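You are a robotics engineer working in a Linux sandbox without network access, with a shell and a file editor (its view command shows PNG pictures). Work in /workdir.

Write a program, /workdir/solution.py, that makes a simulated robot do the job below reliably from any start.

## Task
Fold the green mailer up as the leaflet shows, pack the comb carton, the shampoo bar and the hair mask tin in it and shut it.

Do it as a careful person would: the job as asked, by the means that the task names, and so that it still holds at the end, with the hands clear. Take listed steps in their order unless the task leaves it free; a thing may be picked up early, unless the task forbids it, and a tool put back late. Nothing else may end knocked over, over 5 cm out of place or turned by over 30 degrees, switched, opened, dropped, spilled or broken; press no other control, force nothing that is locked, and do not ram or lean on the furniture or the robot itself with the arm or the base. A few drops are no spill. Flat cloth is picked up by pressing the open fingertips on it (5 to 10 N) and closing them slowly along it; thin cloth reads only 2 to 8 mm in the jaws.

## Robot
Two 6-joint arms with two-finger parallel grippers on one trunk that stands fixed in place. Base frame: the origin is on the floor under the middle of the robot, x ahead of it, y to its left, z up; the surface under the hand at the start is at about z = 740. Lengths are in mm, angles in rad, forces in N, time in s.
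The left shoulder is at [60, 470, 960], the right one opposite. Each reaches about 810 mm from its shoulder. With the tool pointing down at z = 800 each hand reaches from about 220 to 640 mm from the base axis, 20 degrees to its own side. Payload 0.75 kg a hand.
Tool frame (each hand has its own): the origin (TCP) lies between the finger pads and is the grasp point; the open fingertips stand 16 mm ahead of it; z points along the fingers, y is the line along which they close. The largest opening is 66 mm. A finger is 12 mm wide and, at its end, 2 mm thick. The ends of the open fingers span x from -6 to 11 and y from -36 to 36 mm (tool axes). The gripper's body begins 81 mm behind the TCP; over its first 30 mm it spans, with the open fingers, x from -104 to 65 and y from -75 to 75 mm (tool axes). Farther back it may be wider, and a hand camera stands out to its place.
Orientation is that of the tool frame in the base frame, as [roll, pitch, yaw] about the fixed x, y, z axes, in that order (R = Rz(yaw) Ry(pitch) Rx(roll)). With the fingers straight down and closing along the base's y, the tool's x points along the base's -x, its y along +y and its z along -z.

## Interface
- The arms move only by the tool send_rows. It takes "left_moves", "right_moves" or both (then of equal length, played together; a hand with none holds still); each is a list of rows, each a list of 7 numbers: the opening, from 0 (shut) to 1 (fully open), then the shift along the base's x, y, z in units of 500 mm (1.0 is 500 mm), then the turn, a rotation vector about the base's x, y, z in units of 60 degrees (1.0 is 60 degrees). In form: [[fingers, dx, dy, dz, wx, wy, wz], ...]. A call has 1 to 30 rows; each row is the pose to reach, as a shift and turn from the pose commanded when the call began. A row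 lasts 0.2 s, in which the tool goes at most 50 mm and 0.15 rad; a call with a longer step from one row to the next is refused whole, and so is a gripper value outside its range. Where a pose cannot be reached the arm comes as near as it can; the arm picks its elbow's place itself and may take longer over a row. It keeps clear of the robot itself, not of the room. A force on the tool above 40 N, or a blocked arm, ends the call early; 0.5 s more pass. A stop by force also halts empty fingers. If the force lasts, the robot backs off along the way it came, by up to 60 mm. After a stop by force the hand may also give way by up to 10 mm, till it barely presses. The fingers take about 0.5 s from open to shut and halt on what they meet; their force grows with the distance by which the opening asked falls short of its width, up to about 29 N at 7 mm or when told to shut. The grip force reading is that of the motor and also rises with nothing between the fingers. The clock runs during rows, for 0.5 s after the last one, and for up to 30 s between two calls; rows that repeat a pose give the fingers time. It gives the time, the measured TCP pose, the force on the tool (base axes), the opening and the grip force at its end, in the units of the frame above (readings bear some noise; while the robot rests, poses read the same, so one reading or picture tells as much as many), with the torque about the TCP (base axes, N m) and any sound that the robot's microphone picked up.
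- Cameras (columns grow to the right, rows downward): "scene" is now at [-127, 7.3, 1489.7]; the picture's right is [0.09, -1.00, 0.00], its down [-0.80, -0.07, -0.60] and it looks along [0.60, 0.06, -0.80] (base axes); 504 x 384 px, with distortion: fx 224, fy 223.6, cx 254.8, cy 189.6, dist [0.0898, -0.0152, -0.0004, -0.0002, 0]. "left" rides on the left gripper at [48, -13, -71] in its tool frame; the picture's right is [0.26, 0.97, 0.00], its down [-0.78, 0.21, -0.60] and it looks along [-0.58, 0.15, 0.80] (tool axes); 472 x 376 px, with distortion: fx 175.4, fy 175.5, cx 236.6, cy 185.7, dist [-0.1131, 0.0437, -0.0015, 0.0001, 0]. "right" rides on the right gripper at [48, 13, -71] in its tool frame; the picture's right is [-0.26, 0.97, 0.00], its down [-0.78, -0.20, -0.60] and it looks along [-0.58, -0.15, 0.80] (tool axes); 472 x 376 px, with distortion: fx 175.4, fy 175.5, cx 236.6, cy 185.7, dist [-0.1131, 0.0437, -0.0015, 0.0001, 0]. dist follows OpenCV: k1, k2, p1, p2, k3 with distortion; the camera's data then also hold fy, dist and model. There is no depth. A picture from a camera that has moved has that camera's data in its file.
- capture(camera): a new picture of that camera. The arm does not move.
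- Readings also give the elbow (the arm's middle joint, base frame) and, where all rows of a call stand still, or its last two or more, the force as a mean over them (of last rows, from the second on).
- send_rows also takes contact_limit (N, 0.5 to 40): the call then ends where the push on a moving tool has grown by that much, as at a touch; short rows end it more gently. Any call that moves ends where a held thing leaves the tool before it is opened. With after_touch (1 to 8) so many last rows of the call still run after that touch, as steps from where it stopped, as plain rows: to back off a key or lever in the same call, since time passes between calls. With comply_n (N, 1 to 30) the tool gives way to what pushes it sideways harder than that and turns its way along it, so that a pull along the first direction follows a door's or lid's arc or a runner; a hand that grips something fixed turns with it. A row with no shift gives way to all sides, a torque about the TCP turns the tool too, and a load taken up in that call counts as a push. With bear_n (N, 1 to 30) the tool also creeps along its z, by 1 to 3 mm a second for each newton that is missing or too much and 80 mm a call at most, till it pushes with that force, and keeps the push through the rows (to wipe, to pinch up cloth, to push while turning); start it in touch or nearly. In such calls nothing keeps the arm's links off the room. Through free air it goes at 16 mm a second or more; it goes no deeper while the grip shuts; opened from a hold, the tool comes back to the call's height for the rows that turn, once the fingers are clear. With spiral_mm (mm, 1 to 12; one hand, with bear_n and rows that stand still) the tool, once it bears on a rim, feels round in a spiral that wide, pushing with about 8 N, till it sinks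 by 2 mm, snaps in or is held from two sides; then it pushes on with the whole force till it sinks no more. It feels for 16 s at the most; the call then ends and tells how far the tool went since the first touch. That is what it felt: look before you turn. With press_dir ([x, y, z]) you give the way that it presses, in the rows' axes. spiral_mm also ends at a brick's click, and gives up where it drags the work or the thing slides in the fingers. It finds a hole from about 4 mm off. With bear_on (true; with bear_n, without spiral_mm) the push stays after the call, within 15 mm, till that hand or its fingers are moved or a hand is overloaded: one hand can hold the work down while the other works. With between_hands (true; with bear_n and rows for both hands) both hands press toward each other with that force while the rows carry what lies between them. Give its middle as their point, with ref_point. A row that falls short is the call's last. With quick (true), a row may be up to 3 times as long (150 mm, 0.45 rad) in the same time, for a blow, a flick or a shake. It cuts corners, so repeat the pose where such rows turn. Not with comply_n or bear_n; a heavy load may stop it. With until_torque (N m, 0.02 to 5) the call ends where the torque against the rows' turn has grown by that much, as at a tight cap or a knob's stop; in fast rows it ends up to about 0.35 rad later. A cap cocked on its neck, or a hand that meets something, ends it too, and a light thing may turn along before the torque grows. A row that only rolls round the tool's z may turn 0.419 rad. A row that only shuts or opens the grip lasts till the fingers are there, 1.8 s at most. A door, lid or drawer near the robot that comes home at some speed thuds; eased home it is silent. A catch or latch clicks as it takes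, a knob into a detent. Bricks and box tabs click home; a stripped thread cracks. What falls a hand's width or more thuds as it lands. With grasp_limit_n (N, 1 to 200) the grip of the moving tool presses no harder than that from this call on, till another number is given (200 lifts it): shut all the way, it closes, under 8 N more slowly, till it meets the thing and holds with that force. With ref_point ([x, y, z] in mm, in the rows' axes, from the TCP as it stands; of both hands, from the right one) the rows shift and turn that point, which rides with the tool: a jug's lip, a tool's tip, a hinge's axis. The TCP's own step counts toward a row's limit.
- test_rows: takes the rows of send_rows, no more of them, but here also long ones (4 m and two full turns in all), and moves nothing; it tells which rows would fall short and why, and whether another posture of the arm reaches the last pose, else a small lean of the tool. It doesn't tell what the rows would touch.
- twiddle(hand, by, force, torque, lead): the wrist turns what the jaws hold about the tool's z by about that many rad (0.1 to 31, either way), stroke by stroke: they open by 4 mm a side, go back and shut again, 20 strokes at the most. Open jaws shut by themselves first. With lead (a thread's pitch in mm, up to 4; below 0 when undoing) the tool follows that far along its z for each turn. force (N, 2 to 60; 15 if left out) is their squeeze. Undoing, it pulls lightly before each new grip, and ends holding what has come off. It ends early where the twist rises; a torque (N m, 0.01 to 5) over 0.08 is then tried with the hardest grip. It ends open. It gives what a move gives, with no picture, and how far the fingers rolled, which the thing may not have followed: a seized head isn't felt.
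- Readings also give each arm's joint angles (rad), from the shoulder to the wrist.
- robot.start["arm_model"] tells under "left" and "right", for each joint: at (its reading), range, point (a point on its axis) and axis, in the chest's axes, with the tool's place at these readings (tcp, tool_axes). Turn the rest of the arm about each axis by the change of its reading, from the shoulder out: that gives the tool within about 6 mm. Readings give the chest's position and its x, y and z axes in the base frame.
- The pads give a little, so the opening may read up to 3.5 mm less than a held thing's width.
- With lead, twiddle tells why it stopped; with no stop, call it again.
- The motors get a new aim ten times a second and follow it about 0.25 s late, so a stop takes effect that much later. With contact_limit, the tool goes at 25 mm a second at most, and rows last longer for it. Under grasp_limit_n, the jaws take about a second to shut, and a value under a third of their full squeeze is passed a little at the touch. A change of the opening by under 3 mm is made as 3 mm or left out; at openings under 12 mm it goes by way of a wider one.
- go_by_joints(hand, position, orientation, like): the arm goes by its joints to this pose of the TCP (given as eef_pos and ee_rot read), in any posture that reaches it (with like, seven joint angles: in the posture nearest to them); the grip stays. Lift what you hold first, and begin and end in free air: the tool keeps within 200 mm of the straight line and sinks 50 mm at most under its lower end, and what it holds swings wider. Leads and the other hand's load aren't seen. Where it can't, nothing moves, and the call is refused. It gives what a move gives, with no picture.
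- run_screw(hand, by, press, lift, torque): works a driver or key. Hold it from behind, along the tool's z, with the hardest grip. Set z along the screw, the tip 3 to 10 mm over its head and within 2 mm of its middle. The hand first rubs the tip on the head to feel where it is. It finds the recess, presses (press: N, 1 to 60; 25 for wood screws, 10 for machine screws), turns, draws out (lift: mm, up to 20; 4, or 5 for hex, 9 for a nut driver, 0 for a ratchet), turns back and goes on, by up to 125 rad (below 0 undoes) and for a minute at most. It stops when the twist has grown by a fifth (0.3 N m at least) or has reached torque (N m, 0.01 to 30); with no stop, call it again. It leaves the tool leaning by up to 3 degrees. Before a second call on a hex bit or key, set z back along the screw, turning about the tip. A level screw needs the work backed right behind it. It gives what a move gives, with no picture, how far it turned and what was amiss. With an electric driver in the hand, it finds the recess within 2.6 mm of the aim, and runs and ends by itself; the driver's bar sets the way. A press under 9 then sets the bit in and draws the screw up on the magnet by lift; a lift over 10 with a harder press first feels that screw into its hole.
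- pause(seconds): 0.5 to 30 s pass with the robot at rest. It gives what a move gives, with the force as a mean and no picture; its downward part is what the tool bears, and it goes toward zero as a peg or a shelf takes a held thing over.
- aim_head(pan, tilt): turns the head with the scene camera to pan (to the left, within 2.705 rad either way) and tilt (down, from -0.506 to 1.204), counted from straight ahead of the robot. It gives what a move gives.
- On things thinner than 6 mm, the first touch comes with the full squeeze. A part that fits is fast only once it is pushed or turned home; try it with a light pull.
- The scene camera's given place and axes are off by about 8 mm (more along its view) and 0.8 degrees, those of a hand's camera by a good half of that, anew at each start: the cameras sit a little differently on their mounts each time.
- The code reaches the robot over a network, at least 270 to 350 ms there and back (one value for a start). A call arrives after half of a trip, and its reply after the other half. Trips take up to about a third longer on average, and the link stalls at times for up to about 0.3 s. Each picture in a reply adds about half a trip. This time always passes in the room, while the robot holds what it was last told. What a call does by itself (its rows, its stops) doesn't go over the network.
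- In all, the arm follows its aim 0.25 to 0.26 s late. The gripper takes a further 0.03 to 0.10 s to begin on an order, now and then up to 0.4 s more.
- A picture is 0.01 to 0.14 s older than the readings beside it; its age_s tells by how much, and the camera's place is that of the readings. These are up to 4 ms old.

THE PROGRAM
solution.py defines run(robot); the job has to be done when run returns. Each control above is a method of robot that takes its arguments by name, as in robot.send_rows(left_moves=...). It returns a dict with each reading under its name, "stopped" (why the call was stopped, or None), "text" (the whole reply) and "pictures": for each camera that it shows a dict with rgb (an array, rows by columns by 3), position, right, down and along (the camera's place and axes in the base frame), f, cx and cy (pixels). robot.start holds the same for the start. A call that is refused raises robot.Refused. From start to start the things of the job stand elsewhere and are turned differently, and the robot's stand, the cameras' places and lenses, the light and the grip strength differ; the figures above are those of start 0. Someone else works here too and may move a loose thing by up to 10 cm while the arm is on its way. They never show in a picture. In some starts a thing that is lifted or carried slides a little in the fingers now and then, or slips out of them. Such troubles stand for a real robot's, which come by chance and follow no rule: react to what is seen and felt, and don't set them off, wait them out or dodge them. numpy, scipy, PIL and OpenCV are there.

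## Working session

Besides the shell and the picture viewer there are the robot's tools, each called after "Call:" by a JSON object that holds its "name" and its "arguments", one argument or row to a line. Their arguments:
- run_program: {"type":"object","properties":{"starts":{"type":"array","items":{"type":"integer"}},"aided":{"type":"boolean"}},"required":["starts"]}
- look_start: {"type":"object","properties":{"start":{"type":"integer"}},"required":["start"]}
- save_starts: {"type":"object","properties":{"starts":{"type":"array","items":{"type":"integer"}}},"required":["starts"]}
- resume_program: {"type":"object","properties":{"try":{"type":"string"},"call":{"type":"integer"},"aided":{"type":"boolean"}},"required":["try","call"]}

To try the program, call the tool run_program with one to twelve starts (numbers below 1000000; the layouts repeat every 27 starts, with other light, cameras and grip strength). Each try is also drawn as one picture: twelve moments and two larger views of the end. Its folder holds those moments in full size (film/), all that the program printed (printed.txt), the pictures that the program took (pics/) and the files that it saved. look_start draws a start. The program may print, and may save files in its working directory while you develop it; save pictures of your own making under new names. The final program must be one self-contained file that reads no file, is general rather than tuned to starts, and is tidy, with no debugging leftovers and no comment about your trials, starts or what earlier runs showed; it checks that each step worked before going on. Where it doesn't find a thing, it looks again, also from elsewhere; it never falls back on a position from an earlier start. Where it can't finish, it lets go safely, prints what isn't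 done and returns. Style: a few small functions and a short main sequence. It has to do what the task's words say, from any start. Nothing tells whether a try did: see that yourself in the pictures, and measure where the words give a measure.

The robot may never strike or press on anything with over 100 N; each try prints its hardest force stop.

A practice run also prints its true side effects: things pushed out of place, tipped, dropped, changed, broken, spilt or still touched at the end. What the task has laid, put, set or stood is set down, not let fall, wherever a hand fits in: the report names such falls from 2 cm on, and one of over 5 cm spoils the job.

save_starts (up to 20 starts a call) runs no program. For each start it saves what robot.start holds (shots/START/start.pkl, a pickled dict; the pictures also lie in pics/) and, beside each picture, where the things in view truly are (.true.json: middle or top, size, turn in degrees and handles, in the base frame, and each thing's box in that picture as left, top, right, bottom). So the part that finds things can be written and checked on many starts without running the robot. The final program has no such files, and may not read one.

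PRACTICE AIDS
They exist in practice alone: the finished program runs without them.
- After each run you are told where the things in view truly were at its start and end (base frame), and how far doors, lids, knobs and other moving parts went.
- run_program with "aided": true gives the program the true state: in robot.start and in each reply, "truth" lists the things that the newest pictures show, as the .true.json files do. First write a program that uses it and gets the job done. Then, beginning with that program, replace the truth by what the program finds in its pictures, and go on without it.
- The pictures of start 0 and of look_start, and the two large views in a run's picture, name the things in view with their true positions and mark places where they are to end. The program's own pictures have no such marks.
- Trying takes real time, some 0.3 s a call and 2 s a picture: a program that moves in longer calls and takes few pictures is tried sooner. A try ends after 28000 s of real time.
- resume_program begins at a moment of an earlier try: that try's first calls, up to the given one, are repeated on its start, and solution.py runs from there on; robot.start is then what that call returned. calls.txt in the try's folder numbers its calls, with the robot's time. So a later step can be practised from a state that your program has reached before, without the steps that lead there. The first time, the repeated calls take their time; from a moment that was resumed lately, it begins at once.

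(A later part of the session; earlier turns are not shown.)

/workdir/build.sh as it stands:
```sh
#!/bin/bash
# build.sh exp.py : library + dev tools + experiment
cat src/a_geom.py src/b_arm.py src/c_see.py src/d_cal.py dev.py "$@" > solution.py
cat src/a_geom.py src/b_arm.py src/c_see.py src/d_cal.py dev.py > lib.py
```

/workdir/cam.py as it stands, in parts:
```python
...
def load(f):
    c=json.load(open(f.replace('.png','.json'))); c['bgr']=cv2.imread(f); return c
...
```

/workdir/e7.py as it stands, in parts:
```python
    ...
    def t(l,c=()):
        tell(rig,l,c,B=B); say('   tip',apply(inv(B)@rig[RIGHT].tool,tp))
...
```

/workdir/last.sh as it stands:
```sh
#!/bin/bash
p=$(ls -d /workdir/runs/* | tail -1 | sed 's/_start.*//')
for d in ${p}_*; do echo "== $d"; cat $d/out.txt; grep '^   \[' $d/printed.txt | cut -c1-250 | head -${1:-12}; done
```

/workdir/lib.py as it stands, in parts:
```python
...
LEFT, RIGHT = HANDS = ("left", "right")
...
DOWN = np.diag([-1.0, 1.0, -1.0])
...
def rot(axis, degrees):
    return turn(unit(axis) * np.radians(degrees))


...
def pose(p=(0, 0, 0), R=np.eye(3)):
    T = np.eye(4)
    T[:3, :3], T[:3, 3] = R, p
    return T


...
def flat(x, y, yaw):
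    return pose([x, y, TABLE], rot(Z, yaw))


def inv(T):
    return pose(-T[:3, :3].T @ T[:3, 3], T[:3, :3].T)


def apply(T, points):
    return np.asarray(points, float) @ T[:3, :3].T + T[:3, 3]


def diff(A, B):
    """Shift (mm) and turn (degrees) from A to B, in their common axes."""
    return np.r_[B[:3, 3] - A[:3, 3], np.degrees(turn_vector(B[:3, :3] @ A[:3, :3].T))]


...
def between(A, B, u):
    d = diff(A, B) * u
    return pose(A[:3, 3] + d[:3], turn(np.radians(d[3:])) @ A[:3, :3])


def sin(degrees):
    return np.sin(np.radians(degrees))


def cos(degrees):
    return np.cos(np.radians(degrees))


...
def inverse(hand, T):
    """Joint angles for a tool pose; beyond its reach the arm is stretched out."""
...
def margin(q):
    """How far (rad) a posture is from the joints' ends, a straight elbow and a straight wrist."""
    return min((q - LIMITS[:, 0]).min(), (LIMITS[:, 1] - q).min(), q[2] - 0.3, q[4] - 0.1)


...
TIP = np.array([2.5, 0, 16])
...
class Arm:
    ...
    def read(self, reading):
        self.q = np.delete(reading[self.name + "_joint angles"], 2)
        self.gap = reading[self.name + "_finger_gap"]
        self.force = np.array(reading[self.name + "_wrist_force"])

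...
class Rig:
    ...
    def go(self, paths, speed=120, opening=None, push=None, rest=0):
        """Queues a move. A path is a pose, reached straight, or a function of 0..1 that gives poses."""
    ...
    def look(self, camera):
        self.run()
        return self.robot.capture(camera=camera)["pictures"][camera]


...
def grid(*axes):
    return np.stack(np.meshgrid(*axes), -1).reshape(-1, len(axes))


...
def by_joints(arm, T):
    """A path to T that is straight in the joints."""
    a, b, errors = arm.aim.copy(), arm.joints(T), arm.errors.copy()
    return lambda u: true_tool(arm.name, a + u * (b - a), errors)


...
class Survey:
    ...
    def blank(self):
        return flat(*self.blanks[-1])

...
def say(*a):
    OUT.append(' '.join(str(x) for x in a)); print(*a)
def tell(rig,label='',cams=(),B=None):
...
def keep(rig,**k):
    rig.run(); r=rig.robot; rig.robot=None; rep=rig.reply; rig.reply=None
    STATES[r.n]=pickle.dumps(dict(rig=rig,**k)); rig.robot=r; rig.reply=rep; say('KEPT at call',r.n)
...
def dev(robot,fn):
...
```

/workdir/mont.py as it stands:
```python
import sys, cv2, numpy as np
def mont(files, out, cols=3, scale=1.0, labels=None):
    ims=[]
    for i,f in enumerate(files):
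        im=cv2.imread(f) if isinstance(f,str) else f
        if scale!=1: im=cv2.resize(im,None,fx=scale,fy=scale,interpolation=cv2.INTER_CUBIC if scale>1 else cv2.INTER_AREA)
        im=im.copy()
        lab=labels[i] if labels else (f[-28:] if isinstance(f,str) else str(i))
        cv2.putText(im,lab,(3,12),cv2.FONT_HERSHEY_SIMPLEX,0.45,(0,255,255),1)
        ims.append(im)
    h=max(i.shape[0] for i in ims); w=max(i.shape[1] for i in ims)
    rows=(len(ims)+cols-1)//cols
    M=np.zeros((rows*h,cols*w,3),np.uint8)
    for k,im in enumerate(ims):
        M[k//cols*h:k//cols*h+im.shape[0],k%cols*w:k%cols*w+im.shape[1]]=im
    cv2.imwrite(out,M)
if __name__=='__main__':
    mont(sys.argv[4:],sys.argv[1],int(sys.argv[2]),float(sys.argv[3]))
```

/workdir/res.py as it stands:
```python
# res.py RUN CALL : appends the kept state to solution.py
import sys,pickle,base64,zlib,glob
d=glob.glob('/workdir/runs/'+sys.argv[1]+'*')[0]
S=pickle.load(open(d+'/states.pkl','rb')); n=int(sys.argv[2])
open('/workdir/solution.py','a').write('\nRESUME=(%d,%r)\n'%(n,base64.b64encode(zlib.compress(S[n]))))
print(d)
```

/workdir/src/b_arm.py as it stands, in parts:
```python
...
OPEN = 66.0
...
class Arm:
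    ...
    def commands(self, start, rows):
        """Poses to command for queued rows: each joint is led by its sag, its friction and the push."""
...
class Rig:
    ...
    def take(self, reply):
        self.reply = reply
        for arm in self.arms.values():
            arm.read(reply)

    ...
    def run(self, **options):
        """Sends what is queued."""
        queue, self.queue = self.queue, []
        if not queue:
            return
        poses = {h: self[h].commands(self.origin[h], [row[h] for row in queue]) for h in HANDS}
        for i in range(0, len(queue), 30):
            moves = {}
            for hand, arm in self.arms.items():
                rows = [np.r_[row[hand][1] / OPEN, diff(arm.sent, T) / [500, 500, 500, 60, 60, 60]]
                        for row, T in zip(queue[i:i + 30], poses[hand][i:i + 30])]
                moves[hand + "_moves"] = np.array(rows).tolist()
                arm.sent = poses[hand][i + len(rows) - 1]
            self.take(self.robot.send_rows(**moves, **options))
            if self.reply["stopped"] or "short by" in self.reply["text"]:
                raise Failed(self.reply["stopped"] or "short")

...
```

View /workdir/v/a.png

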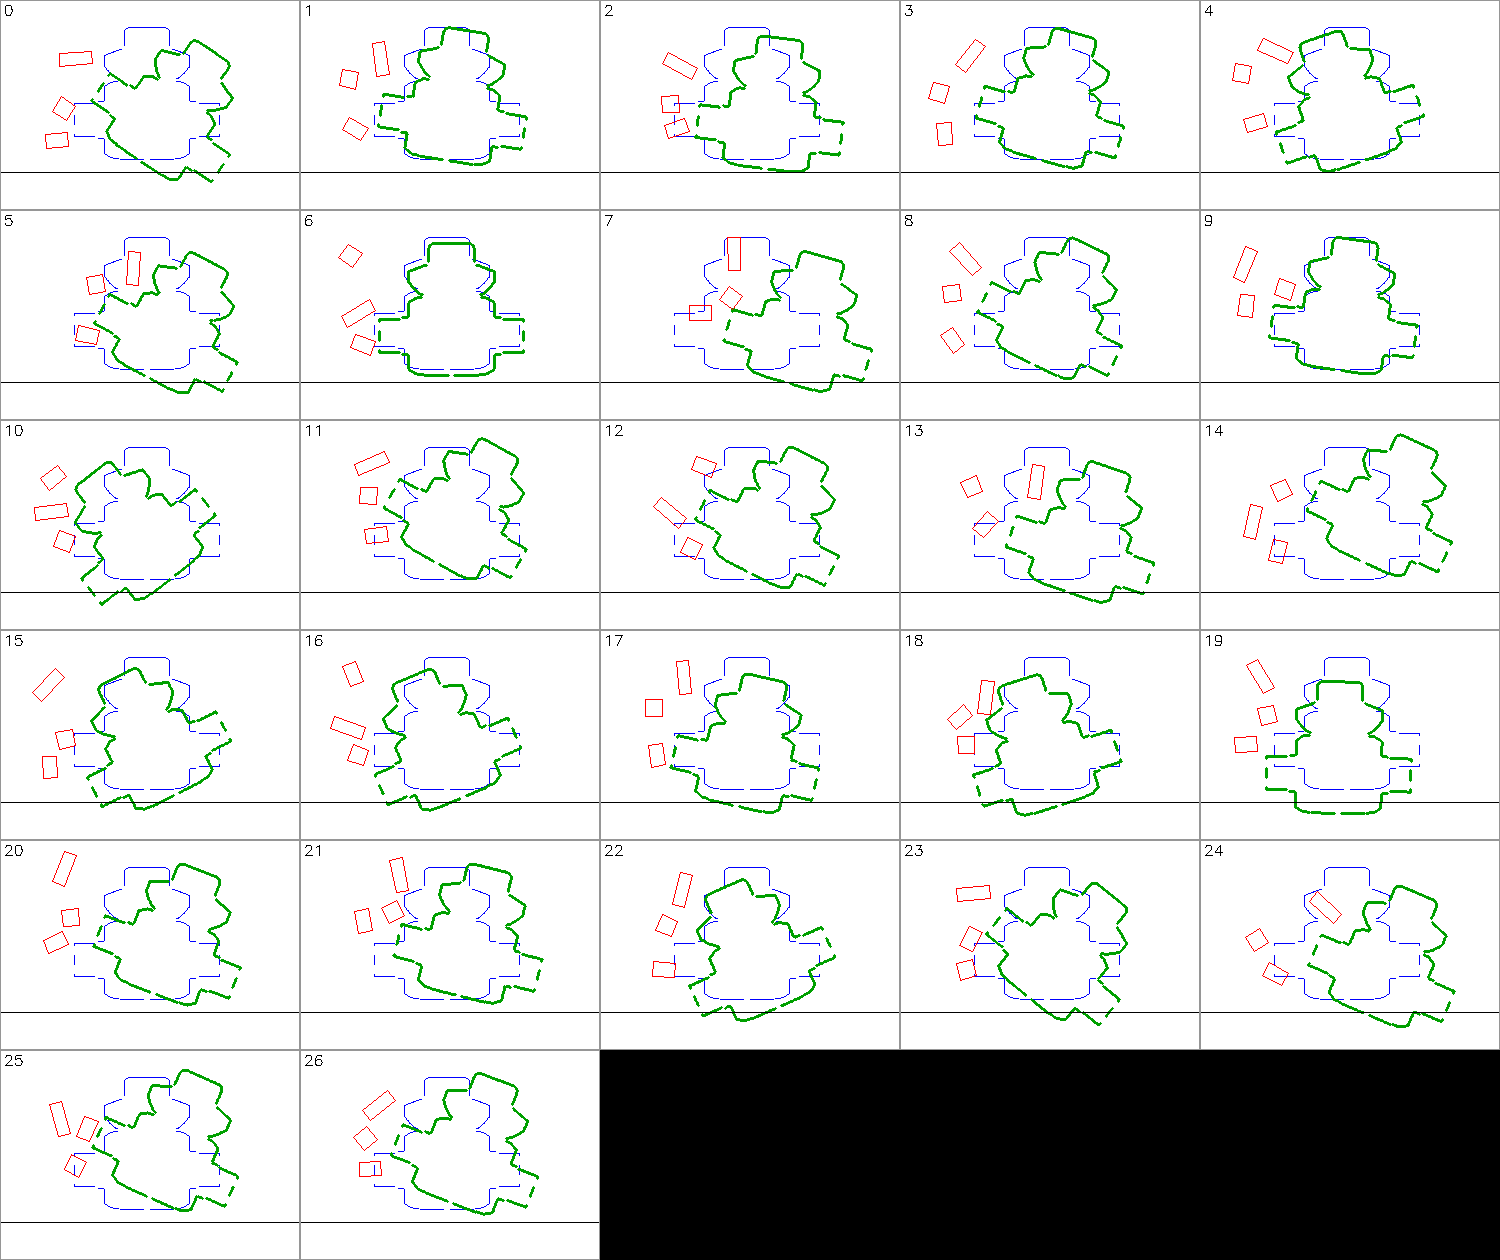

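```bash
cd /workdir; cat > src/c_model.py <<'E'


# ------------------------------------------------------------ mailer model
# The mailer's own frame: origin under the middle of its floor, x to its right, y to its lid.

def mirrored(half):
    return half + [(-x, y) for x, y in half[::-1]]


def panel_table():
    """name: (parent, point of the crease, direction in which the panel lies from it, outline)."""
    table = {
        "floor": (None, (0, 0), (0, 1), mirrored([(93, -59), (93, 59)])),
        "front": ("floor", (0, -59), (0, -1), mirrored([(10, -130), (90, -130), (90, -59)])),
        "back": ("floor", (0, 59), (0, 1), mirrored([(90, 59), (90, 130)])),
        "lid": ("back", (0, 130), (0, 1), mirrored([(82, 130), (82, 245)])),
        "tuck": ("lid", (0, 245), (0, 1), mirrored([(76, 245), (76, 290), (73.6, 299), (67, 305.6), (58, 308)]))}
    ear = [(90, 62.5), (143, 62.5), (143, 111), (118, 126.5), (90, 128)]
    for side, s in (("right", 1), ("left", -1)):
        for name, parent, outline in (
                ("front ear", "front", [(x, -y) for x, y in ear[::-1]]), ("back ear", "back", ear),
                ("outer", "floor", [(93, -60.5), (164, -60.5), (164, 60.5), (93, 60.5)]),
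                ("top", side + " outer", [(164, -57), (171, -57), (171, 57), (164, 57)]),
                ("inner", side + " top", [(171, -55), (241, -55), (241, 55), (171, 55)]),
                ("wing", "lid", [(82, 133), (96, 136), (108, 142), (125, 157), (143, 180), (143, 215), (82, 237)])):
            table[f"{side} {name}"] = (parent, (s * outline[0][0], 0), (s, 0), [(s * x, y) for x, y in outline[::s]])
    return table


PANELS = panel_table()


def panel_poses(angles):
    """For each panel, the move from its place in the flat blank to its place at these crease angles."""
    poses = {None: np.eye(4)}
    for name, (parent, point, way, _) in PANELS.items():
        crease = pose([*point, 1.5])
        poses[name] = poses[parent] @ crease @ pose(R=rot([way[1], -way[0], 0], angles.get(name, 0))) @ inv(crease)
    return poses
E
cat > xlib.py <<'E'

def axes(lean,toward,roll=0):
    """Tool axes whose z leans from straight down by lean degrees towards the direction 'toward' (deg, in the plane). roll 0: camera side (+x) under; roll 90: closing line in the leaning plane"""
    return rot(Z,toward)@rot(Y,-lean)@DOWN@rot(Z,roll)
def at(B,p,R,tip=TIP):
    return B@pose(np.array(p,float)-R@np.array(tip,float),R)
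def lowtip(R,g):
    """fingertip point of the lower finger"""
    s=-np.sign(R[2,1]); return TIP+[0,s*(g/2+1),0]
def truebox(rig,sv,cams=('scene',)):
    for c in cams: rig.look(c)
    m=rig.robot.truth['green mailer']
    return sv.gauge@flat(m['centre'][0],m['centre'][1],m['yaw'])
def gauge(rig,sv):
    rig.look('scene'); m=rig.robot.truth['green mailer']; sv.gauge=sv.blank@inv(flat(m['centre'][0],m['centre'][1],m['yaw']))
E
cat > hand.py <<'E'
from lib import *
exec(open('xlib.py').read())
def boxpts(x,y,z,n=8):
    g=grid(*[np.linspace(a,b,max(2,int((b-a)/n)+1)) for a,b in (x,y,z)]); 
    return g[(np.isin(g[:,0],x)|np.isin(g[:,1],y)|np.isin(g[:,2],z))]
def handpts(g):
    P={}
    f=[]
    for d in np.arange(0,82,3.):
        for s in (1,-1):
            for x in np.linspace(-5-d*.28,5+d*.28,5):
                for y in (0,2+min(d*.44,32)): f.append([2.5+x,s*(g/2+y),16-d])
    f=np.array(f); P['tip']=f[f[:,2]>3]; P['fing']=f[f[:,2]<=3]
    w=max(62,g/2+42)
    P['rail']=boxpts((-30,30),(-w,w),(-111,-70)); P['body']=boxpts((-35,35),(-35,35),(-210,-111))
    P['mount']=boxpts((-104,-30),(-22,22),(-140,-88)); P['cam']=boxpts((30,65),(-28,28),(-111,-68))
    return P
def pdist(name,T,pts):
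    p=apply(inv(T),pts); poly=np.array(PANELS[name][3],float); a=poly; b=np.roll(poly,-1,0); d=b-a
    r=p[:,None,:2]-a; t=np.clip((r*d).sum(2)/(d*d).sum(1),0,1); e=np.linalg.norm(r-t[...,None]*d,axis=2).min(1)
    ins=((d[:,0]*r[...,1]-d[:,1]*r[...,0])>=0).all(1)
    return np.hypot(np.where(ins,0,e),np.maximum(abs(p[:,2]-1.5)-1.5,0)).min()
def clear(T,g,angles,lim=10,B=None,hand=None,other=None):
    """T: tool in the mailer frame"""
    out=[]; PP=panel_poses(angles); H={k:apply(T,v) for k,v in handpts(g).items()}
    for k,p in H.items():
        for n in PANELS:
            d=pdist(n,PP[n],p)
            if d<lim and k!='tip': out.append('%s-%s %.0f'%(k,n,d))
        if p[:,2].min()<lim and k not in('tip','fing'): out.append('%s-table %.0f'%(k,p[:,2].min()))
        if B is not None:
            b=apply(B,p); m=(b[:,2]<850)&(b[:,2]>780)
            if m.any() and b[m,0].min()<200: out.append('%s-platform %.0f'%(k,b[m,0].min()))
    if hand: out.append('margin %.2f'%margin(inverse(hand,B@T)))
    if other:
        from scipy.spatial import cKDTree
        out.append('other %.0f'%cKDTree(apply(other[0],np.vstack(list(handpts(other[1]).values())))).query(np.vstack(list(H.values())))[0].min())
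    return out
I=np.eye(4)
E
sed -i 's#src/c_see.py#src/c_model.py src/c_see.py#g' build.sh; ./build.sh xlib.py; cat > chk.py <<'E'
from hand import *
B=flat(345,-78,-98)
Rl=axes(35,20,0); TL=at(I,[-55,-45,3],Rl)
for th in (0,30,60,90,110,120):
    R=axes(50,170,90); A={'back':th,'right wing':25}
    p=apply(panel_poses({'back':th})['back'],[110,197,0])
    T=at(I,p,R)
    print(th,p,clear(TL,0,A,B=B,hand=LEFT),clear(T,0,A,B=B,hand=RIGHT,other=(TL,0)))
E
python3 chk.py
```

```text
0 [110. 197.   0.] ['fing-floor 7', 'fing-front 7', 'margin 0.12'] ['fing-right wing 0', 'rail-table 8', 'margin 0.42', 'other 242']
30 [110.  179.3  69.2] ['fing-floor 7', 'fing-front 7', 'margin 0.12'] ['fing-right wing 0', 'margin 0.62', 'other 220']
60 [110.  129.3 120.3] ['fing-floor 7', 'fing-front 7', 'margin 0.12'] ['fing-right wing 0', 'margin 0.59', 'other 202']
90 [110.   60.5 139.5] ['fing-floor 7', 'fing-front 7', 'margin 0.12'] ['fing-right wing 3', 'margin 0.52', 'other 161']
110 [110.   13.2 131.7] ['fing-floor 7', 'fing-front 7', 'margin 0.12'] ['fing-right wing 9', 'margin 0.47', 'other 145']
120 [110.   -8.7 121.8] ['fing-floor 7', 'fing-front 7', 'rail-left wing 0', 'body-left wing 5', 'mount-lid 0', 'mount-tuck 0', 'mount-left wing 3', 'margin 0.12'] ['margin 0.45', 'other 139']
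```

```bash
cd /workdir; cat > e8.py <<'E'
def main(rig,sv):
    B=sv.blank; gauge(rig,sv)
    Rl=axes(42,15,0)
    rig.go({LEFT:by_joints(rig[LEFT],at(B,[-60,-40,60],Rl))},opening={LEFT:0},speed=200)
    rig.go({LEFT:at(B,[-60,-40,7],Rl)}); rig.go({},push={LEFT:[0,0,-15]},rest=2)
    R=axes(50,170,90); g=30; tp=lowtip(R,g)
    def t(l,c=('scene',)):
        tell(rig,l,c,B=B); say('   tip',apply(inv(B)@rig[RIGHT].tool,tp))
    rig.go({RIGHT:by_joints(rig[RIGHT],at(B,[155,197,50],R,tp))},speed=200,opening={RIGHT:g})
    rig.go({RIGHT:at(B,[155,197,1],R,tp)},speed=60); rig.go({},push={RIGHT:[0,0,-4]},rest=1)
    t('down',['right'])
    rig.go({RIGHT:at(B,[138,197,1],R,tp)},speed=20,rest=1); t('edge',['right'])
    rig.go({},push={RIGHT:[0,0,0]})
    rig.go({RIGHT:lambda u:at(B,[82+56*cos(45*u),197,1+56*sin(45*u)],R,tp)},speed=30,rest=1); t('lift',['right','scene'])
    rig.go({RIGHT:at(B,[160,197,30],R,tp)},speed=60,rest=1); t('off',['right','scene'])
    keep(rig,sv=sv)
    tp=TIP
    rig.go({RIGHT:at(B,[160,197,6],R)},opening={RIGHT:0},rest=2)
    rig.go({RIGHT:at(B,[115,197,6],R)},speed=40); t('under',['right','scene'])
    arc=lambda a,b:lambda u:at(B,apply(panel_poses({'back':a+(b-a)*u})['back'],[112,197,0]),R)
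    a=2
    for b in (30,5,60,25,90,55,105,70,118,80):
        rig.go({RIGHT:arc(a,b)},speed=80,rest=1); a=b; t(b,['scene']+['right','left']*(b in(90,118)))
    rig.go({RIGHT:at(B,[200,100,150],R)}); t('away',['right','scene'])
    rig.robot.pause(seconds=10); t('later')
    keep(rig,sv=sv)
def run(robot): dev(robot,main)
E
./build.sh xlib.py e8.py; python3 res.py 011 32
```

```text
/workdir/runs/011_start9
```

Call:
{"name": "resume_program", "arguments": {
  "try": "runs/011_start9",
  "call": 32,
  "aided": true
}}

```text
start 9: the program ran to its end; ended at 149 s after 44 calls; force stops 0; side effects: order box is still touched; picture: runs/013_start9/film.png
truly, at the start (base frame, mm): green mailer middle [345.0, -78.0, 741.0], turned -98.0 degrees; comb carton middle [568.0, 249.0, 748.0], turned 157.0 degrees; green mailer inside top [349.0, -79.0, 743.0], turned -98.0 degrees; shampoo bar middle [431.0, 246.0, 750.0], turned 174.0 degrees; hair mask tin middle [485.0, 117.0, 749.0], turned -18.0 degrees; green mailer left inner wall middle [374.0, 126.0, 741.0], turned to 0.0 degrees (shut 90.0, open 0.0); green mailer front wall middle [252.0, -65.0, 741.0], turned to 0.0 degrees (shut 90.0, open 0.0); green mailer back wall middle [439.0, -91.0, 741.0], turned to -0.0 degrees (shut 90.0, open 0.0); green mailer right outer wall middle [327.0, -206.0, 741.0], turned to -0.0 degrees (shut 90.0, open 0.0); green mailer left wall top middle [368.0, 88.0, 741.0], turned to 0.0 degrees (shut 90.0, open 0.0); green mailer right front ear middle [237.0, -180.0, 741.0], turned to -0.0 degrees (shut 90.0, open 0.0); green mailer right back ear middle [421.0, -206.0, 741.0], turned to 0.0 degrees (shut 90.0, open 0.0); green mailer right wall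 top middle [322.0, -244.0, 741.0], turned to 0.0 degrees (shut 90.0, open 0.0); green mailer left outer wall middle [363.0, 50.0, 741.0], turned to -0.0 degrees (shut 90.0, open 0.0); green mailer left front ear middle [269.0, 50.0, 741.0], turned to -0.0 degrees (shut 90.0, open 0.0); green mailer left back ear middle [453.0, 24.0, 741.0], turned to 0.0 degrees (shut 90.0, open 0.0)
truly, at the end (base frame, mm): green mailer middle [347.0, -78.0, 741.0], turned -97.0 degrees; comb carton middle [568.0, 249.0, 748.0], turned 157.0 degrees; green mailer inside top [351.0, -79.0, 743.0], turned -97.0 degrees; shampoo bar middle [431.0, 246.0, 750.0], turned 174.0 degrees; hair mask tin middle [485.0, 117.0, 749.0], turned -18.0 degrees; green mailer left front ear middle [269.0, 49.0, 742.0], turned to 0.0 degrees (shut 90.0, open 0.0); green mailer left outer wall middle [363.0, 50.0, 741.0], turned to 0.0 degrees (shut 90.0, open 0.0); green mailer front wall middle [254.0, -67.0, 742.0], turned to 0.0 degrees (shut 90.0, open 0.0); green mailer left wall top middle [367.0, 88.0, 742.0], turned to -0.0 degrees (shut 90.0, open 0.0); green mailer left inner wall middle [372.0, 126.0, 742.0], turned to -0.0 degrees (shut 90.0, open 0.0); green mailer left back ear middle [454.0, 26.0, 742.0], turned to 0.0 degrees (shut 90.0, open 0.0); green mailer back wall middle [441.0, -90.0, 742.0], turned to -0.0 degrees (shut 90.0, open 0.0); green mailer right inner wall middle [322.0, -283.0, 742.0], turned to -0.0 degrees (shut 90.0, open 0.0); green mailer right back ear middle [426.0, -205.0, 742.0], turned to 0.0 degrees (shut 90.0, open 0.0); green mailer right wall top middle [327.0, -245.0, 742.0], turned to 0.0 degrees (shut 90.0, open 0.0); green mailer right front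 ear middle [241.0, -183.0, 742.0], turned to 0.0 degrees (shut 90.0, open 0.0)
truly, parts that move: green mailer left inner wall turns from 90 (shut) to 0 (open) degrees: 0 at the start, 0 to 0 on the way, -0 at the end; green mailer front wall turns from 90 (shut) to 0 (open) degrees: 0 at the start, 0 to 0 on the way, 0 at the end; green mailer back wall turns from 90 (shut) to 0 (open) degrees: -0 at the start, -0 to -0 on the way, -0 at the end; green mailer right outer wall turns from 90 (shut) to 0 (open) degrees: -0 at the start, -0 to -0 on the way, -0 at the end; green mailer left wall top turns from 90 (shut) to 0 (open) degrees: 0 at the start, 0 to 0 on the way, -0 at the end; green mailer right front ear turns from 90 (shut) to 0 (open) degrees: -0 at the start, -0 to -0 on the way, 0 at the end; green mailer right back ear turns from 90 (shut) to 0 (open) degrees: 0 at the start, 0 to 0 on the way, 0 at the end; green mailer right wall top turns from 90 (shut) to 0 (open) degrees: 0 at the start, 0 to 0 on the way, 0 at the end
```

```bash
cd /workdir; ./last.sh | sed 's/| l .*| r/| r/'
```

```text
== /workdir/runs/013_start9
[36 89s] down box[346, -79, 741] -98 t0 |  | r [146 197  12] e[ 1 -1 -2] F[-1  0  9] g29
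   tip [156.3 195.5  -0.6]
[38 92s] edge box[346, -79, 741] -98 t0 |  | r [137 203  11] e[ 9  4 -2] F[-11 -11  12] g30
   tip [147.3 200.8  -0.7]
[41 95s] lift box[347, -78, 741] -97 t0 |  | r [112 198  52] e[ 0  0 -1] F[ 0 -1 -9] g30
   tip [122.  196.6  39.5]
[44 98s] off box[347, -78, 741] -97 t0 |  | r [150 199  43] e[0 1 0] F[ 6  3 -2] g30
   tip [160.3 197.6  30.5]
KEPT at call 44
[47 102s] under box[347, -78, 741] -97 t0 |  | r [116 198   5] e[ 1  1 -1] F[-11  -3   7] g0
   tip [115.9 197.6   5.1]
[49 105s] 30 box[347, -78, 741] -97 t0 |  | r [114 180  67] e[ 2  1 -2] F[ 13   3 -10] g0
   tip [113.6 180.1  66.8]
[51 108s] 5 box[347, -78, 741] -97 t0 |  | r [112 197  12] e[0 0 0] F[-12  -3   6] g0
   tip [112.1 196.5  11.9]
[53 111s] 60 box[347, -78, 741] -97 t0 |  | r [113 129 119] e[ 1  0 -1] F[13  2 -7] g0
   tip [112.6 128.8 119.4]
[55 114s] 25 box[347, -78, 741] -97 t0 |  | r [113 184  58] e[1 0 0] F[-11  -2   7] g0
   tip [112.6 184.4  58.2]
[59 117s] 90 box[347, -78, 741] -97 t0 |  | r [113  61 137] e[ 1  0 -2] F[12  4 -6] g0
   tip [113.3  60.7 137. ]
[61 121s] 55 box[347, -78, 741] -97 t0 |  | r [112 138 112] e[ 0 -1 -1] F[-11  -2   3] g0
   tip [112.2 138.4 112.4]
[63 124s] 105 box[347, -78, 741] -97 t0 |  | r [113  25 133] e[ 1  0 -2] F[12  4 -6] g0
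   tip [113.4  25.  133.1]
[65 127s] 70 box[347, -78, 741] -97 t0 |  | r [112 107 129] e[ 0 -1 -1] F[-12  -2   3] g0
   tip [112.2 106.9 129.3]
[69 130s] 118 box[347, -78, 741] -97 t0 |  | r [114  -4 121] e[ 2  1 -3] F[11  4 -8] g0
   tip [113.8  -4.  121. ]
[71 134s] 80 box[347, -78, 741] -97 t0 |  | r [112  83 135] e[ 0 -1 -2] F[-11  -2   3] g0
   tip [112.3  83.3 135.2]
[74 136s] away box[347, -78, 741] -97 t0 |  | r [200  98 149] e[ 0 -2 -1] F[11  3 -7] g0
   tip [199.7  98.4 148.7]
[76 148s] later box[347, -78, 741] -97 t0 |  | r [200  98 149] e[ 0 -2 -1] F[11  3 -7] g0
   tip [199.7  98.4 148.7]
KEPT at call 76
```

```bash
cd /workdir; python3 mont.py v/a.png 3 1.0 $(ls runs/013_start9/pics/*right.png | head -5) $(ls runs/013_start9/pics/*scene.png | head -3 | tail -1); python3 -c "
import pickle
L=pickle.load(open('runs/013_start9/log.pkl','rb'))
for n,name,k,o in L[:12]: print(n,name,k.get('camera'),[t['name'].replace('green mailer ','') for t in o['truth']][4:])
"
```

```text
33 capture scene ['hair mask tin', 'right inner wall', 'right wall top', 'right outer wall', 'right back ear', 'right front ear', 'left inner wall', 'right lid wing', 'left wall top', 'back wall', 'left outer wall', 'left front ear']
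34 send_rows None ['hair mask tin', 'left front ear', 'left outer wall', 'front wall', 'left wall top', 'left inner wall', 'left back ear', 'right back ear', 'back wall', 'right lid wing', 'right wall top', 'right outer wall']
35 send_rows None ['hair mask tin', 'right lid wing', 'left front ear', 'left outer wall', 'front wall', 'left wall top', 'right back ear', 'left inner wall', 'left back ear', 'back wall', 'lid', 'tuck flap']
36 capture right ['hair mask tin', 'right lid wing', 'left front ear', 'left outer wall', 'front wall', 'left wall top', 'right back ear', 'left inner wall', 'left back ear', 'back wall', 'lid', 'tuck flap']
37 send_rows None ['hair mask tin', 'right lid wing', 'left front ear', 'left outer wall', 'front wall', 'left wall top', 'right back ear', 'left inner wall', 'left back ear', 'lid', 'back wall', 'tuck flap']
38 capture right ['hair mask tin', 'right lid wing', 'left front ear', 'left outer wall', 'front wall', 'left wall top', 'right back ear', 'left inner wall', 'left back ear', 'lid', 'back wall', 'tuck flap']
39 send_rows None ['hair mask tin', 'right lid wing', 'left front ear', 'left outer wall', 'front wall', 'left wall top', 'right back ear', 'lid', 'left inner wall', 'left back ear', 'back wall', 'tuck flap']
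40 capture right ['hair mask tin', 'right lid wing', 'left front ear', 'left outer wall', 'front wall', 'left wall top', 'right back ear', 'lid', 'left inner wall', 'left back ear', 'back wall', 'tuck flap']
41 capture scene ['hair mask tin', 'right lid wing', 'left front ear', 'left outer wall', 'front wall', 'left wall top', 'right back ear', 'lid', 'left inner wall', 'left back ear', 'back wall', 'tuck flap']
42 send_rows None ['hair mask tin', 'left front ear', 'left outer wall', 'right lid wing', 'front wall', 'left wall top', 'right back ear', 'left inner wall', 'left back ear', 'back wall', 'lid', 'tuck flap']
43 capture right ['hair mask tin', 'left front ear', 'left outer wall', 'right lid wing', 'front wall', 'left wall top', 'right back ear', 'left inner wall', 'left back ear', 'back wall', 'lid', 'tuck flap']
44 capture scene ['hair mask tin', 'left front ear', 'left outer wall', 'right lid wing', 'front wall', 'left wall top', 'right back ear', 'left inner wall', 'left back ear', 'back wall', 'lid', 'tuck flap']
```

View /workdir/v/a.png

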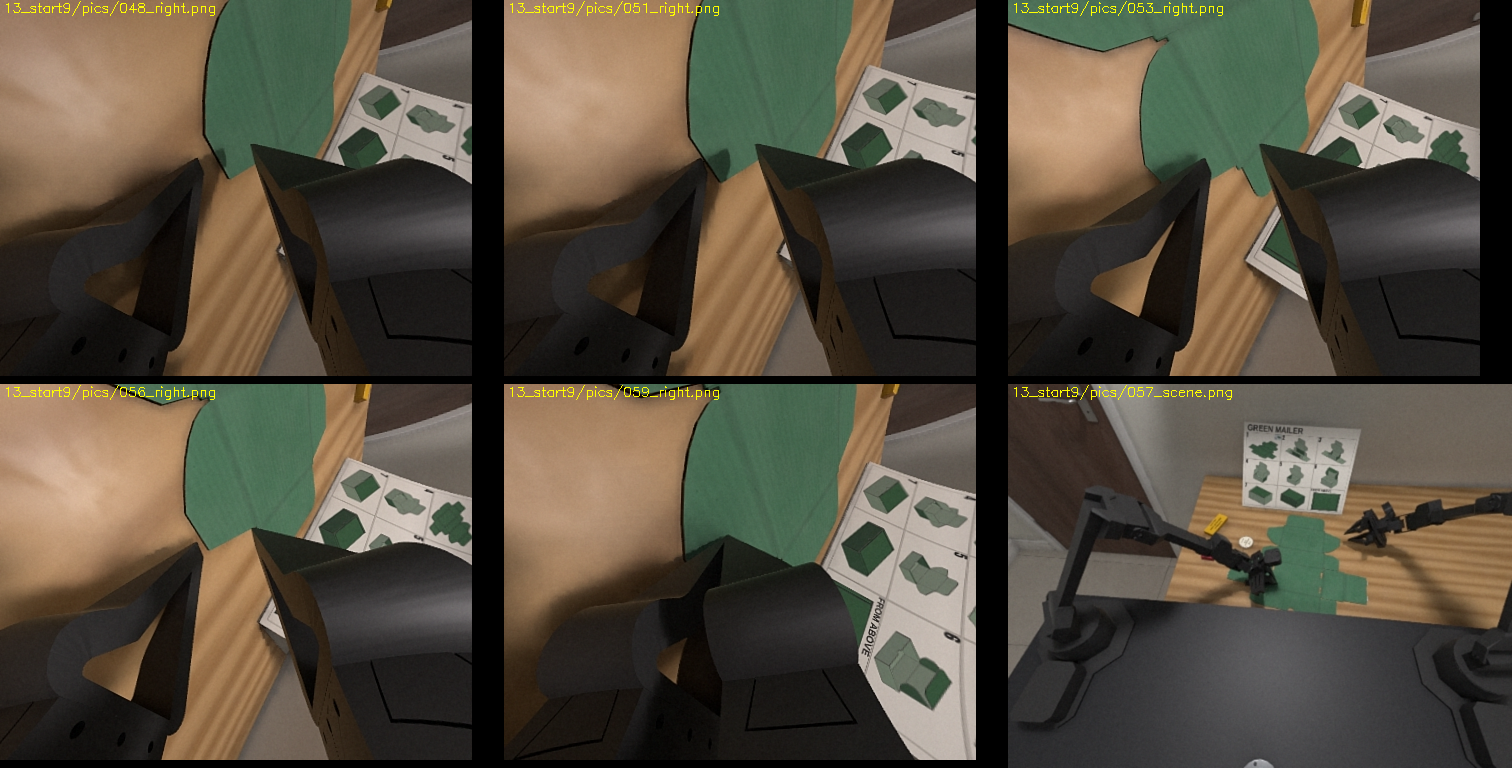

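```bash
cd /workdir; cat >> xlib.py <<'E'
def tipat(rig,h,B,tp): return apply(inv(B)@rig[h].tool,tp)
def hold(rig,h,B,x,y,R,f=15,high=50):
    rig.go({h:by_joints(rig[h],at(B,[x,y,high],R))},opening={h:0},speed=200)
    rig.go({h:at(B,[x,y,7],R)}); rig.go({},push={h:[0,0,-f]},rest=2)
def unhold(rig,h,up=50):
    rig.go({},push={h:[0,0,0]}); rig.go({h:pose([0,0,up])@rig[h].goal})
def lift_edge(rig,h,B,edge,way,radius,R,g,over=8,angle=45,t=None):
    """edge: point; way: unit vector inwards"""
    tp=lowtip(R,g); e=np.r_[edge,0.]; w=np.r_[way,0.]
    rig.go({h:by_joints(rig[h],at(B,e-10*w+40*Z,R,tp))},speed=200,opening={h:g})
    rig.go({h:at(B,e-10*w,R,tp)},speed=60); rig.go({},push={h:[0,0,-3]},rest=1); rig.run()
    e[2]=tipat(rig,h,B,tp)[2]; t and t('down',tp)
    rig.go({h:at(B,e+over*w,R,tp)},speed=20,push={h:[0,0,-2]},rest=1); t and t('edge',tp)
    rig.go({h:at(B,e+over*w+5*Z,R,tp)},speed=8,push={h:[0,0,0]}); t and t('up5',tp)
    r=radius-over
    rig.go({h:lambda u:at(B,e+radius*w+r*(-w*cos(5+(angle-5)*u)+Z*sin(5+(angle-5)*u)),R,tp)},speed=40); t and t('lift',tp)
E
cat > e8.py <<'E'
def main(rig,sv):
    B=sv.blank; gauge(rig,sv)
    hold(rig,LEFT,B,-60,190,axes(42,35,0))
    R=axes(50,175,90); g=30
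    def t(l,tp=TIP,c=('right',)):
        tell(rig,l,c,B=B); say('   tip',tipat(rig,RIGHT,B,tp))
    lift_edge(rig,RIGHT,B,(143,197),(-1,0),61,R,g,t=t)
    rig.go({RIGHT:at(B,[160,197,30],R,lowtip(R,g))},speed=60,rest=1); t('off',TIP,['right','scene'])
    unhold(rig,LEFT); hold(rig,LEFT,B,-60,-40,axes(42,15,0))
    keep(rig,sv=sv)
    rig.go({RIGHT:at(B,[160,197,6],R)},opening={RIGHT:0},rest=2)
    rig.go({RIGHT:at(B,[115,197,6],R)},speed=40); t('under')
    arc=lambda a,b:lambda u:at(B,apply(panel_poses({'back':a+(b-a)*u})['back'],[112,197,0]),R)
    a=2
    for b in (30,5,60,25,90,55,105,70,118,80):
        rig.go({RIGHT:arc(a,b)},speed=80,rest=1); a=b; t(b,TIP,['scene']+['right','left']*(b in(90,118)))
    rig.go({RIGHT:at(B,[200,100,150],R)}); t('away',TIP,['right','scene'])
    rig.robot.pause(seconds=10); t('later')
    keep(rig,sv=sv)
def run(robot): dev(robot,main)
E
./build.sh xlib.py e8.py; python3 res.py 011 32
```

```text
/workdir/runs/011_start9
```

Call:
{"name": "resume_program", "arguments": {
  "try": "runs/011_start9",
  "call": 32,
  "aided": true
}}

```text
start 9: the program ran to its end; ended at 80 s after 2 calls; force stops 0; side effects: none; picture: runs/014_start9/film.png
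truly, at the start (base frame, mm): green mailer middle [345.0, -78.0, 741.0], turned -98.0 degrees; comb carton middle [568.0, 249.0, 748.0], turned 157.0 degrees; green mailer inside top [349.0, -79.0, 743.0], turned -98.0 degrees; shampoo bar middle [431.0, 246.0, 750.0], turned 174.0 degrees; hair mask tin middle [485.0, 117.0, 749.0], turned -18.0 degrees; green mailer left inner wall middle [374.0, 126.0, 741.0], turned to 0.0 degrees (shut 90.0, open 0.0); green mailer front wall middle [252.0, -65.0, 741.0], turned to 0.0 degrees (shut 90.0, open 0.0); green mailer back wall middle [439.0, -91.0, 741.0], turned to -0.0 degrees (shut 90.0, open 0.0); green mailer right outer wall middle [327.0, -206.0, 741.0], turned to -0.0 degrees (shut 90.0, open 0.0); green mailer left wall top middle [368.0, 88.0, 741.0], turned to 0.0 degrees (shut 90.0, open 0.0); green mailer right front ear middle [237.0, -180.0, 741.0], turned to -0.0 degrees (shut 90.0, open 0.0); green mailer right back ear middle [421.0, -206.0, 741.0], turned to 0.0 degrees (shut 90.0, open 0.0); green mailer right wall top middle [322.0, -244.0, 741.0], turned to 0.0 degrees (shut 90.0, open 0.0); green mailer left outer wall middle [363.0, 50.0, 741.0], turned to -0.0 degrees (shut 90.0, open 0.0); green mailer left front ear middle [269.0, 50.0, 741.0], turned to -0.0 degrees (shut 90.0, open 0.0); green mailer left back ear middle [453.0, 24.0, 741.0], turned to 0.0 degrees (shut 90.0, open 0.0)
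truly, at the end (base frame, mm): green mailer middle [345.0, -78.0, 741.0], turned -98.0 degrees; comb carton middle [568.0, 249.0, 748.0], turned 157.0 degrees; green mailer inside top [349.0, -79.0, 743.0], turned -98.0 degrees; shampoo bar middle [431.0, 246.0, 750.0], turned 174.0 degrees; hair mask tin middle [485.0, 117.0, 749.0], turned -18.0 degrees; green mailer right inner wall middle [316.0, -282.0, 741.0], turned to 0.0 degrees (shut 90.0, open 0.0); green mailer right wall top middle [322.0, -244.0, 741.0], turned to 0.0 degrees (shut 90.0, open 0.0); green mailer right outer wall middle [327.0, -206.0, 741.0], turned to -0.0 degrees (shut 90.0, open 0.0); green mailer right back ear middle [421.0, -206.0, 741.0], turned to 0.0 degrees (shut 90.0, open 0.0); green mailer right front ear middle [237.0, -180.0, 741.0], turned to -0.0 degrees (shut 90.0, open 0.0); green mailer left inner wall middle [374.0, 126.0, 741.0], turned to 0.0 degrees (shut 90.0, open 0.0); green mailer right lid wing middle [516.0, -212.0, 741.0], turned to 0.0 degrees (shut 90.0, open 0.0); green mailer left wall top middle [368.0, 88.0, 741.0], turned to 0.0 degrees (shut 90.0, open 0.0); green mailer back wall middle [439.0, -91.0, 741.0], turned to -0.0 degrees (shut 90.0, open 0.0); green mailer left outer wall middle [363.0, 50.0, 741.0], turned to -0.0 degrees (shut 90.0, open 0.0); green mailer left front ear middle [269.0, 50.0, 741.0], turned to -0.0 degrees (shut 90.0, open 0.0)
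truly, parts that move: green mailer left inner wall turns from 90 (shut) to 0 (open) degrees: 0 at the start, 0 to 0 on the way, 0 at the end; green mailer front wall turns from 90 (shut) to 0 (open) degrees: 0 at the start, 0 to 0 on the way, 0 at the end; green mailer back wall turns from 90 (shut) to 0 (open) degrees: -0 at the start, -0 to -0 on the way, -0 at the end; green mailer right outer wall turns from 90 (shut) to 0 (open) degrees: -0 at the start, -0 to -0 on the way, -0 at the end; green mailer left wall top turns from 90 (shut) to 0 (open) degrees: 0 at the start, 0 to 0 on the way, 0 at the end; green mailer right front ear turns from 90 (shut) to 0 (open) degrees: -0 at the start, -0 to -0 on the way, -0 at the end; green mailer right back ear turns from 90 (shut) to 0 (open) degrees: 0 at the start, 0 to 0 on the way, 0 at the end; green mailer right wall top turns from 90 (shut) to 0 (open) degrees: 0 at the start, 0 to 0 on the way, 0 at the end
```

```bash
cd /workdir; ./last.sh | sed 's/| l .*| r/| r/'
```

```text
== /workdir/runs/014_start9
                    ~~^^^^^
  File "solution.py", line 641, in main
    lift_edge(rig,RIGHT,B,(143,197),(-1,0),61,R,g,t=t)
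    ~~~~~~~~~^^^^^^^^^^^^^^^^^^^^^^^^^^^^^^^^^^^^^^^^^
  File "solution.py", line 629, in lift_edge
    rig.go({h:at(B,e-10*w,R,tp)},speed=60); rig.go({},push={h:[0,0,-3]},rest=1); rig.run()
                                                                                 ~~~~~~~^^
  File "solution.py", line 278, in run
    self.take(self.robot.send_rows(**moves, **options))
              ~~~~~~~~~~~~~~~~~~~~^^^^^^^^^^^^^^^^^^^^
  File "solution.py", line 563, in call
    o=f(**k); s.n+=1; s.note(o); s.t=o.get('t',s.t)
           ~~~~~~~~~~~~^^
Refused: row 16 steps farther than a row can; nothing moved
```

```bash
cd /workdir; python3 - <<'E'
s=open('src/b_arm.py').read()
a=s.index('        poses = {h: self[h].commands'); b=s.index('            self.take(self.robot.send_rows')
s=s[:a]+'''        poses = {h: [self[h].sent] + self[h].commands(self.origin[h], [row[h] for row in queue]) for h in HANDS}
        rows = []
        for i, row in enumerate(queue):
            steps = np.array([diff(poses[h][i], poses[h][i + 1]) for h in HANDS]).reshape(2, 2, 3)
            parts = int((np.linalg.norm(steps, axis=2) / [48, 8]).max()) + 1
            rows += [{h: (row[h][1], between(poses[h][i], poses[h][i + 1], (k + 1) / parts)) for h in HANDS}
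                     for k in range(parts)]
        for i in range(0, len(rows), 30):
            moves = {}
            for hand, arm in self.arms.items():
                part = [row[hand] for row in rows[i:i + 30]]
                moves[hand + "_moves"] = [[width / OPEN, *diff(arm.sent, T) / [500, 500, 500, 60, 60, 60]]
                                          for width, T in part]
                arm.sent = part[-1][1]
'''+s[b:]
open('src/b_arm.py','w').write(s)
E
./build.sh xlib.py e8.py; python3 res.py 011 32
```

```text
/workdir/runs/011_start9
```

Call:
{"name": "resume_program", "arguments": {
  "try": "runs/011_start9",
  "call": 32,
  "aided": true
}}

```text
start 9: the program ran to its end; ended at 153 s after 45 calls; force stops 0; side effects: order box is still touched; picture: runs/015_start9/film.png
truly, at the start (base frame, mm): green mailer middle [345.0, -78.0, 741.0], turned -98.0 degrees; comb carton middle [568.0, 249.0, 748.0], turned 157.0 degrees; green mailer inside top [349.0, -79.0, 743.0], turned -98.0 degrees; shampoo bar middle [431.0, 246.0, 750.0], turned 174.0 degrees; hair mask tin middle [485.0, 117.0, 749.0], turned -18.0 degrees; green mailer left inner wall middle [374.0, 126.0, 741.0], turned to 0.0 degrees (shut 90.0, open 0.0); green mailer front wall middle [252.0, -65.0, 741.0], turned to 0.0 degrees (shut 90.0, open 0.0); green mailer back wall middle [439.0, -91.0, 741.0], turned to -0.0 degrees (shut 90.0, open 0.0); green mailer right outer wall middle [327.0, -206.0, 741.0], turned to -0.0 degrees (shut 90.0, open 0.0); green mailer left wall top middle [368.0, 88.0, 741.0], turned to 0.0 degrees (shut 90.0, open 0.0); green mailer right front ear middle [237.0, -180.0, 741.0], turned to -0.0 degrees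 (shut 90.0, open 0.0); green mailer right back ear middle [421.0, -206.0, 741.0], turned to 0.0 degrees (shut 90.0, open 0.0); green mailer right wall top middle [322.0, -244.0, 741.0], turned to 0.0 degrees (shut 90.0, open 0.0); green mailer left outer wall middle [363.0, 50.0, 741.0], turned to -0.0 degrees (shut 90.0, open 0.0); green mailer left front ear middle [269.0, 50.0, 741.0], turned to -0.0 degrees (shut 90.0, open 0.0); green mailer left back ear middle [453.0, 24.0, 741.0], turned to 0.0 degrees (shut 90.0, open 0.0)
truly, at the end (base frame, mm): green mailer middle [353.0, -76.0, 741.0], turned -93.0 degrees; comb carton middle [568.0, 249.0, 748.0], turned 157.0 degrees; green mailer inside top [357.0, -77.0, 743.0], turned -93.0 degrees; shampoo bar middle [431.0, 246.0, 750.0], turned 174.0 degrees; hair mask tin middle [485.0, 117.0, 749.0], turned -18.0 degrees; green mailer left front ear middle [265.0, 44.0, 742.0], turned to 0.0 degrees (shut 90.0, open 0.0); green mailer left outer wall middle [359.0, 52.0, 741.0], turned to 0.0 degrees (shut 90.0, open 0.0); green mailer front wall middle [259.0, -72.0, 742.0], turned to 0.0 degrees (shut 90.0, open 0.0); green mailer left wall top middle [360.0, 91.0, 742.0], turned to -0.0 degrees (shut 90.0, open 0.0); green mailer left inner wall middle [362.0, 129.0, 742.0], turned to 0.0 degrees (shut 90.0, open 0.0); green mailer left back ear middle [451.0, 36.0, 742.0], turned to 0.0 degrees (shut 90.0, open 0.0); green mailer back wall middle [448.0, -81.0, 742.0], turned to -0.0 degrees (shut 90.0, open 0.0); green mailer right inner wall middle [344.0, -282.0, 742.0], turned to -0.0 degrees (shut 90.0, open 0.0); green mailer right wall top middle [346.0, -244.0, 742.0], turned to 0.0 degrees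 (shut 90.0, open 0.0); green mailer right back ear middle [441.0, -197.0, 742.0], turned to 0.0 degrees (shut 90.0, open 0.0); green mailer right front ear middle [255.0, -189.0, 742.0], turned to 0.0 degrees (shut 90.0, open 0.0)
truly, parts that move: green mailer left inner wall turns from 90 (shut) to 0 (open) degrees: 0 at the start, 0 to 0 on the way, 0 at the end; green mailer front wall turns from 90 (shut) to 0 (open) degrees: 0 at the start, 0 to 0 on the way, 0 at the end; green mailer back wall turns from 90 (shut) to 0 (open) degrees: -0 at the start, -0 to -0 on the way, -0 at the end; green mailer right outer wall turns from 90 (shut) to 0 (open) degrees: -0 at the start, -0 to -0 on the way, -0 at the end; green mailer left wall top turns from 90 (shut) to 0 (open) degrees: 0 at the start, 0 to 0 on the way, -0 at the end; green mailer right front ear turns from 90 (shut) to 0 (open) degrees: -0 at the start, -0 to -0 on the way, 0 at the end; green mailer right back ear turns from 90 (shut) to 0 (open) degrees: 0 at the start, 0 to 0 on the way, 0 at the end; green mailer right wall top turns from 90 (shut) to 0 (open) degrees: 0 at the start, 0 to 0 on the way, 0 at the end
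```

```bash
cd /workdir; ./last.sh | sed 's/| l .*| r/| r/'
```

```text
== /workdir/runs/015_start9
[36 89s] down box[345, -78, 742] -98 t0 |  | r [144 197  11] e[ 2 -1 -1] F[-4 -2 12] g29
   tip [154.7 195.9  -1.2]
[38 91s] edge box[345, -79, 742] -98 t0 |  | r [133 205  12] e[8 6 1] F[-11 -11  12] g30
   tip [143.5 203.6  -0.2]
[40 93s] up5 box[346, -79, 742] -98 t0 |  | r [134 202  12] e[ 9  4 -4] F[ 11  -3 -11] g30
   tip [143.9 201.5   0.2]
[42 96s] lift box[347, -81, 742] -97 t0 | rw36 | r [119 205  50] e[10  7  2] F[ -4 -10  -3] g30
   tip [129.5 203.9  37.8]
[45 98s] off box[347, -81, 742] -97 t0 | rw14 | r [149 197  42] e[ 0 -1 -1] F[ 12   3 -11] g30
   tip [149.4 197.   41.5]
KEPT at call 46
[48 107s] under box[352, -78, 741] -93 t0 | rw17 | r [118 200   6] e[3 3 0] F[-10  -5   7] g0
   tip [117.7 200.4   6.2]
[50 109s] 30 box[353, -77, 741] -93 t0 | rw14 | r [113 179  68] e[ 1  0 -1] F[13  3 -9] g0
   tip [112.7 178.7  67.8]
[52 112s] 5 box[353, -77, 741] -93 t0 | rw9 | r [113 197  11] e[ 1  1 -1] F[-11  -3   7] g0
   tip [113.2 197.5  11.1]
[54 115s] 60 box[353, -77, 741] -93 t0 | rw11 | r [114 130 118] e[ 2  1 -2] F[13  2 -7] g0
   tip [113.6 129.9 118.5]
[56 118s] 25 box[353, -77, 741] -93 t0 | rw11 | r [112 185  57] e[ 0  0 -1] F[-12  -2   6] g0
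   tip [112.3 184.6  57.3]
[60 122s] 90 box[353, -77, 741] -93 t0 |  | r [113  61 138] e[ 1  0 -1] F[12  4 -6] g0
   tip [112.6  60.7 138.2]
[62 125s] 55 box[353, -77, 741] -93 t0 | rw11 | r [112 140 113] e[ 0  0 -1] F[-12  -3   4] g0
   tip [112.2 139.8 113.1]
[64 128s] 105 box[353, -77, 741] -93 t0 |  | r [113  25 133] e[ 1  1 -2] F[12  4 -6] g0
   tip [113.1  25.5 133.3]
[66 131s] 70 box[353, -77, 741] -93 t0 | rw11 | r [113 107 129] e[ 1 -1 -2] F[-11  -2   3] g0
   tip [112.6 106.8 128.5]
[70 134s] 118 box[353, -77, 741] -93 t0 |  | r [113  -5 122] e[ 1 -1 -2] F[10  3 -8] g0
   tip [113.   -5.2 121.7]
[72 138s] 80 box[353, -77, 741] -93 t0 |  | r [112  85 138] e[0 0 1] F[-10  -2   3] g0
   tip [112.4  84.6 137.6]
[75 140s] away box[353, -77, 741] -93 t0 |  | r [200  99 148] e[ 0  0 -2] F[12  3 -6] g0
   tip [199.8  99.5 148.2]
[77 152s] later box[353, -76, 741] -93 t0 |  | r [200  99 148] e[ 0  0 -2] F[12  3 -6] g0
   tip [199.8  99.5 148.2]
KEPT at call 77
```

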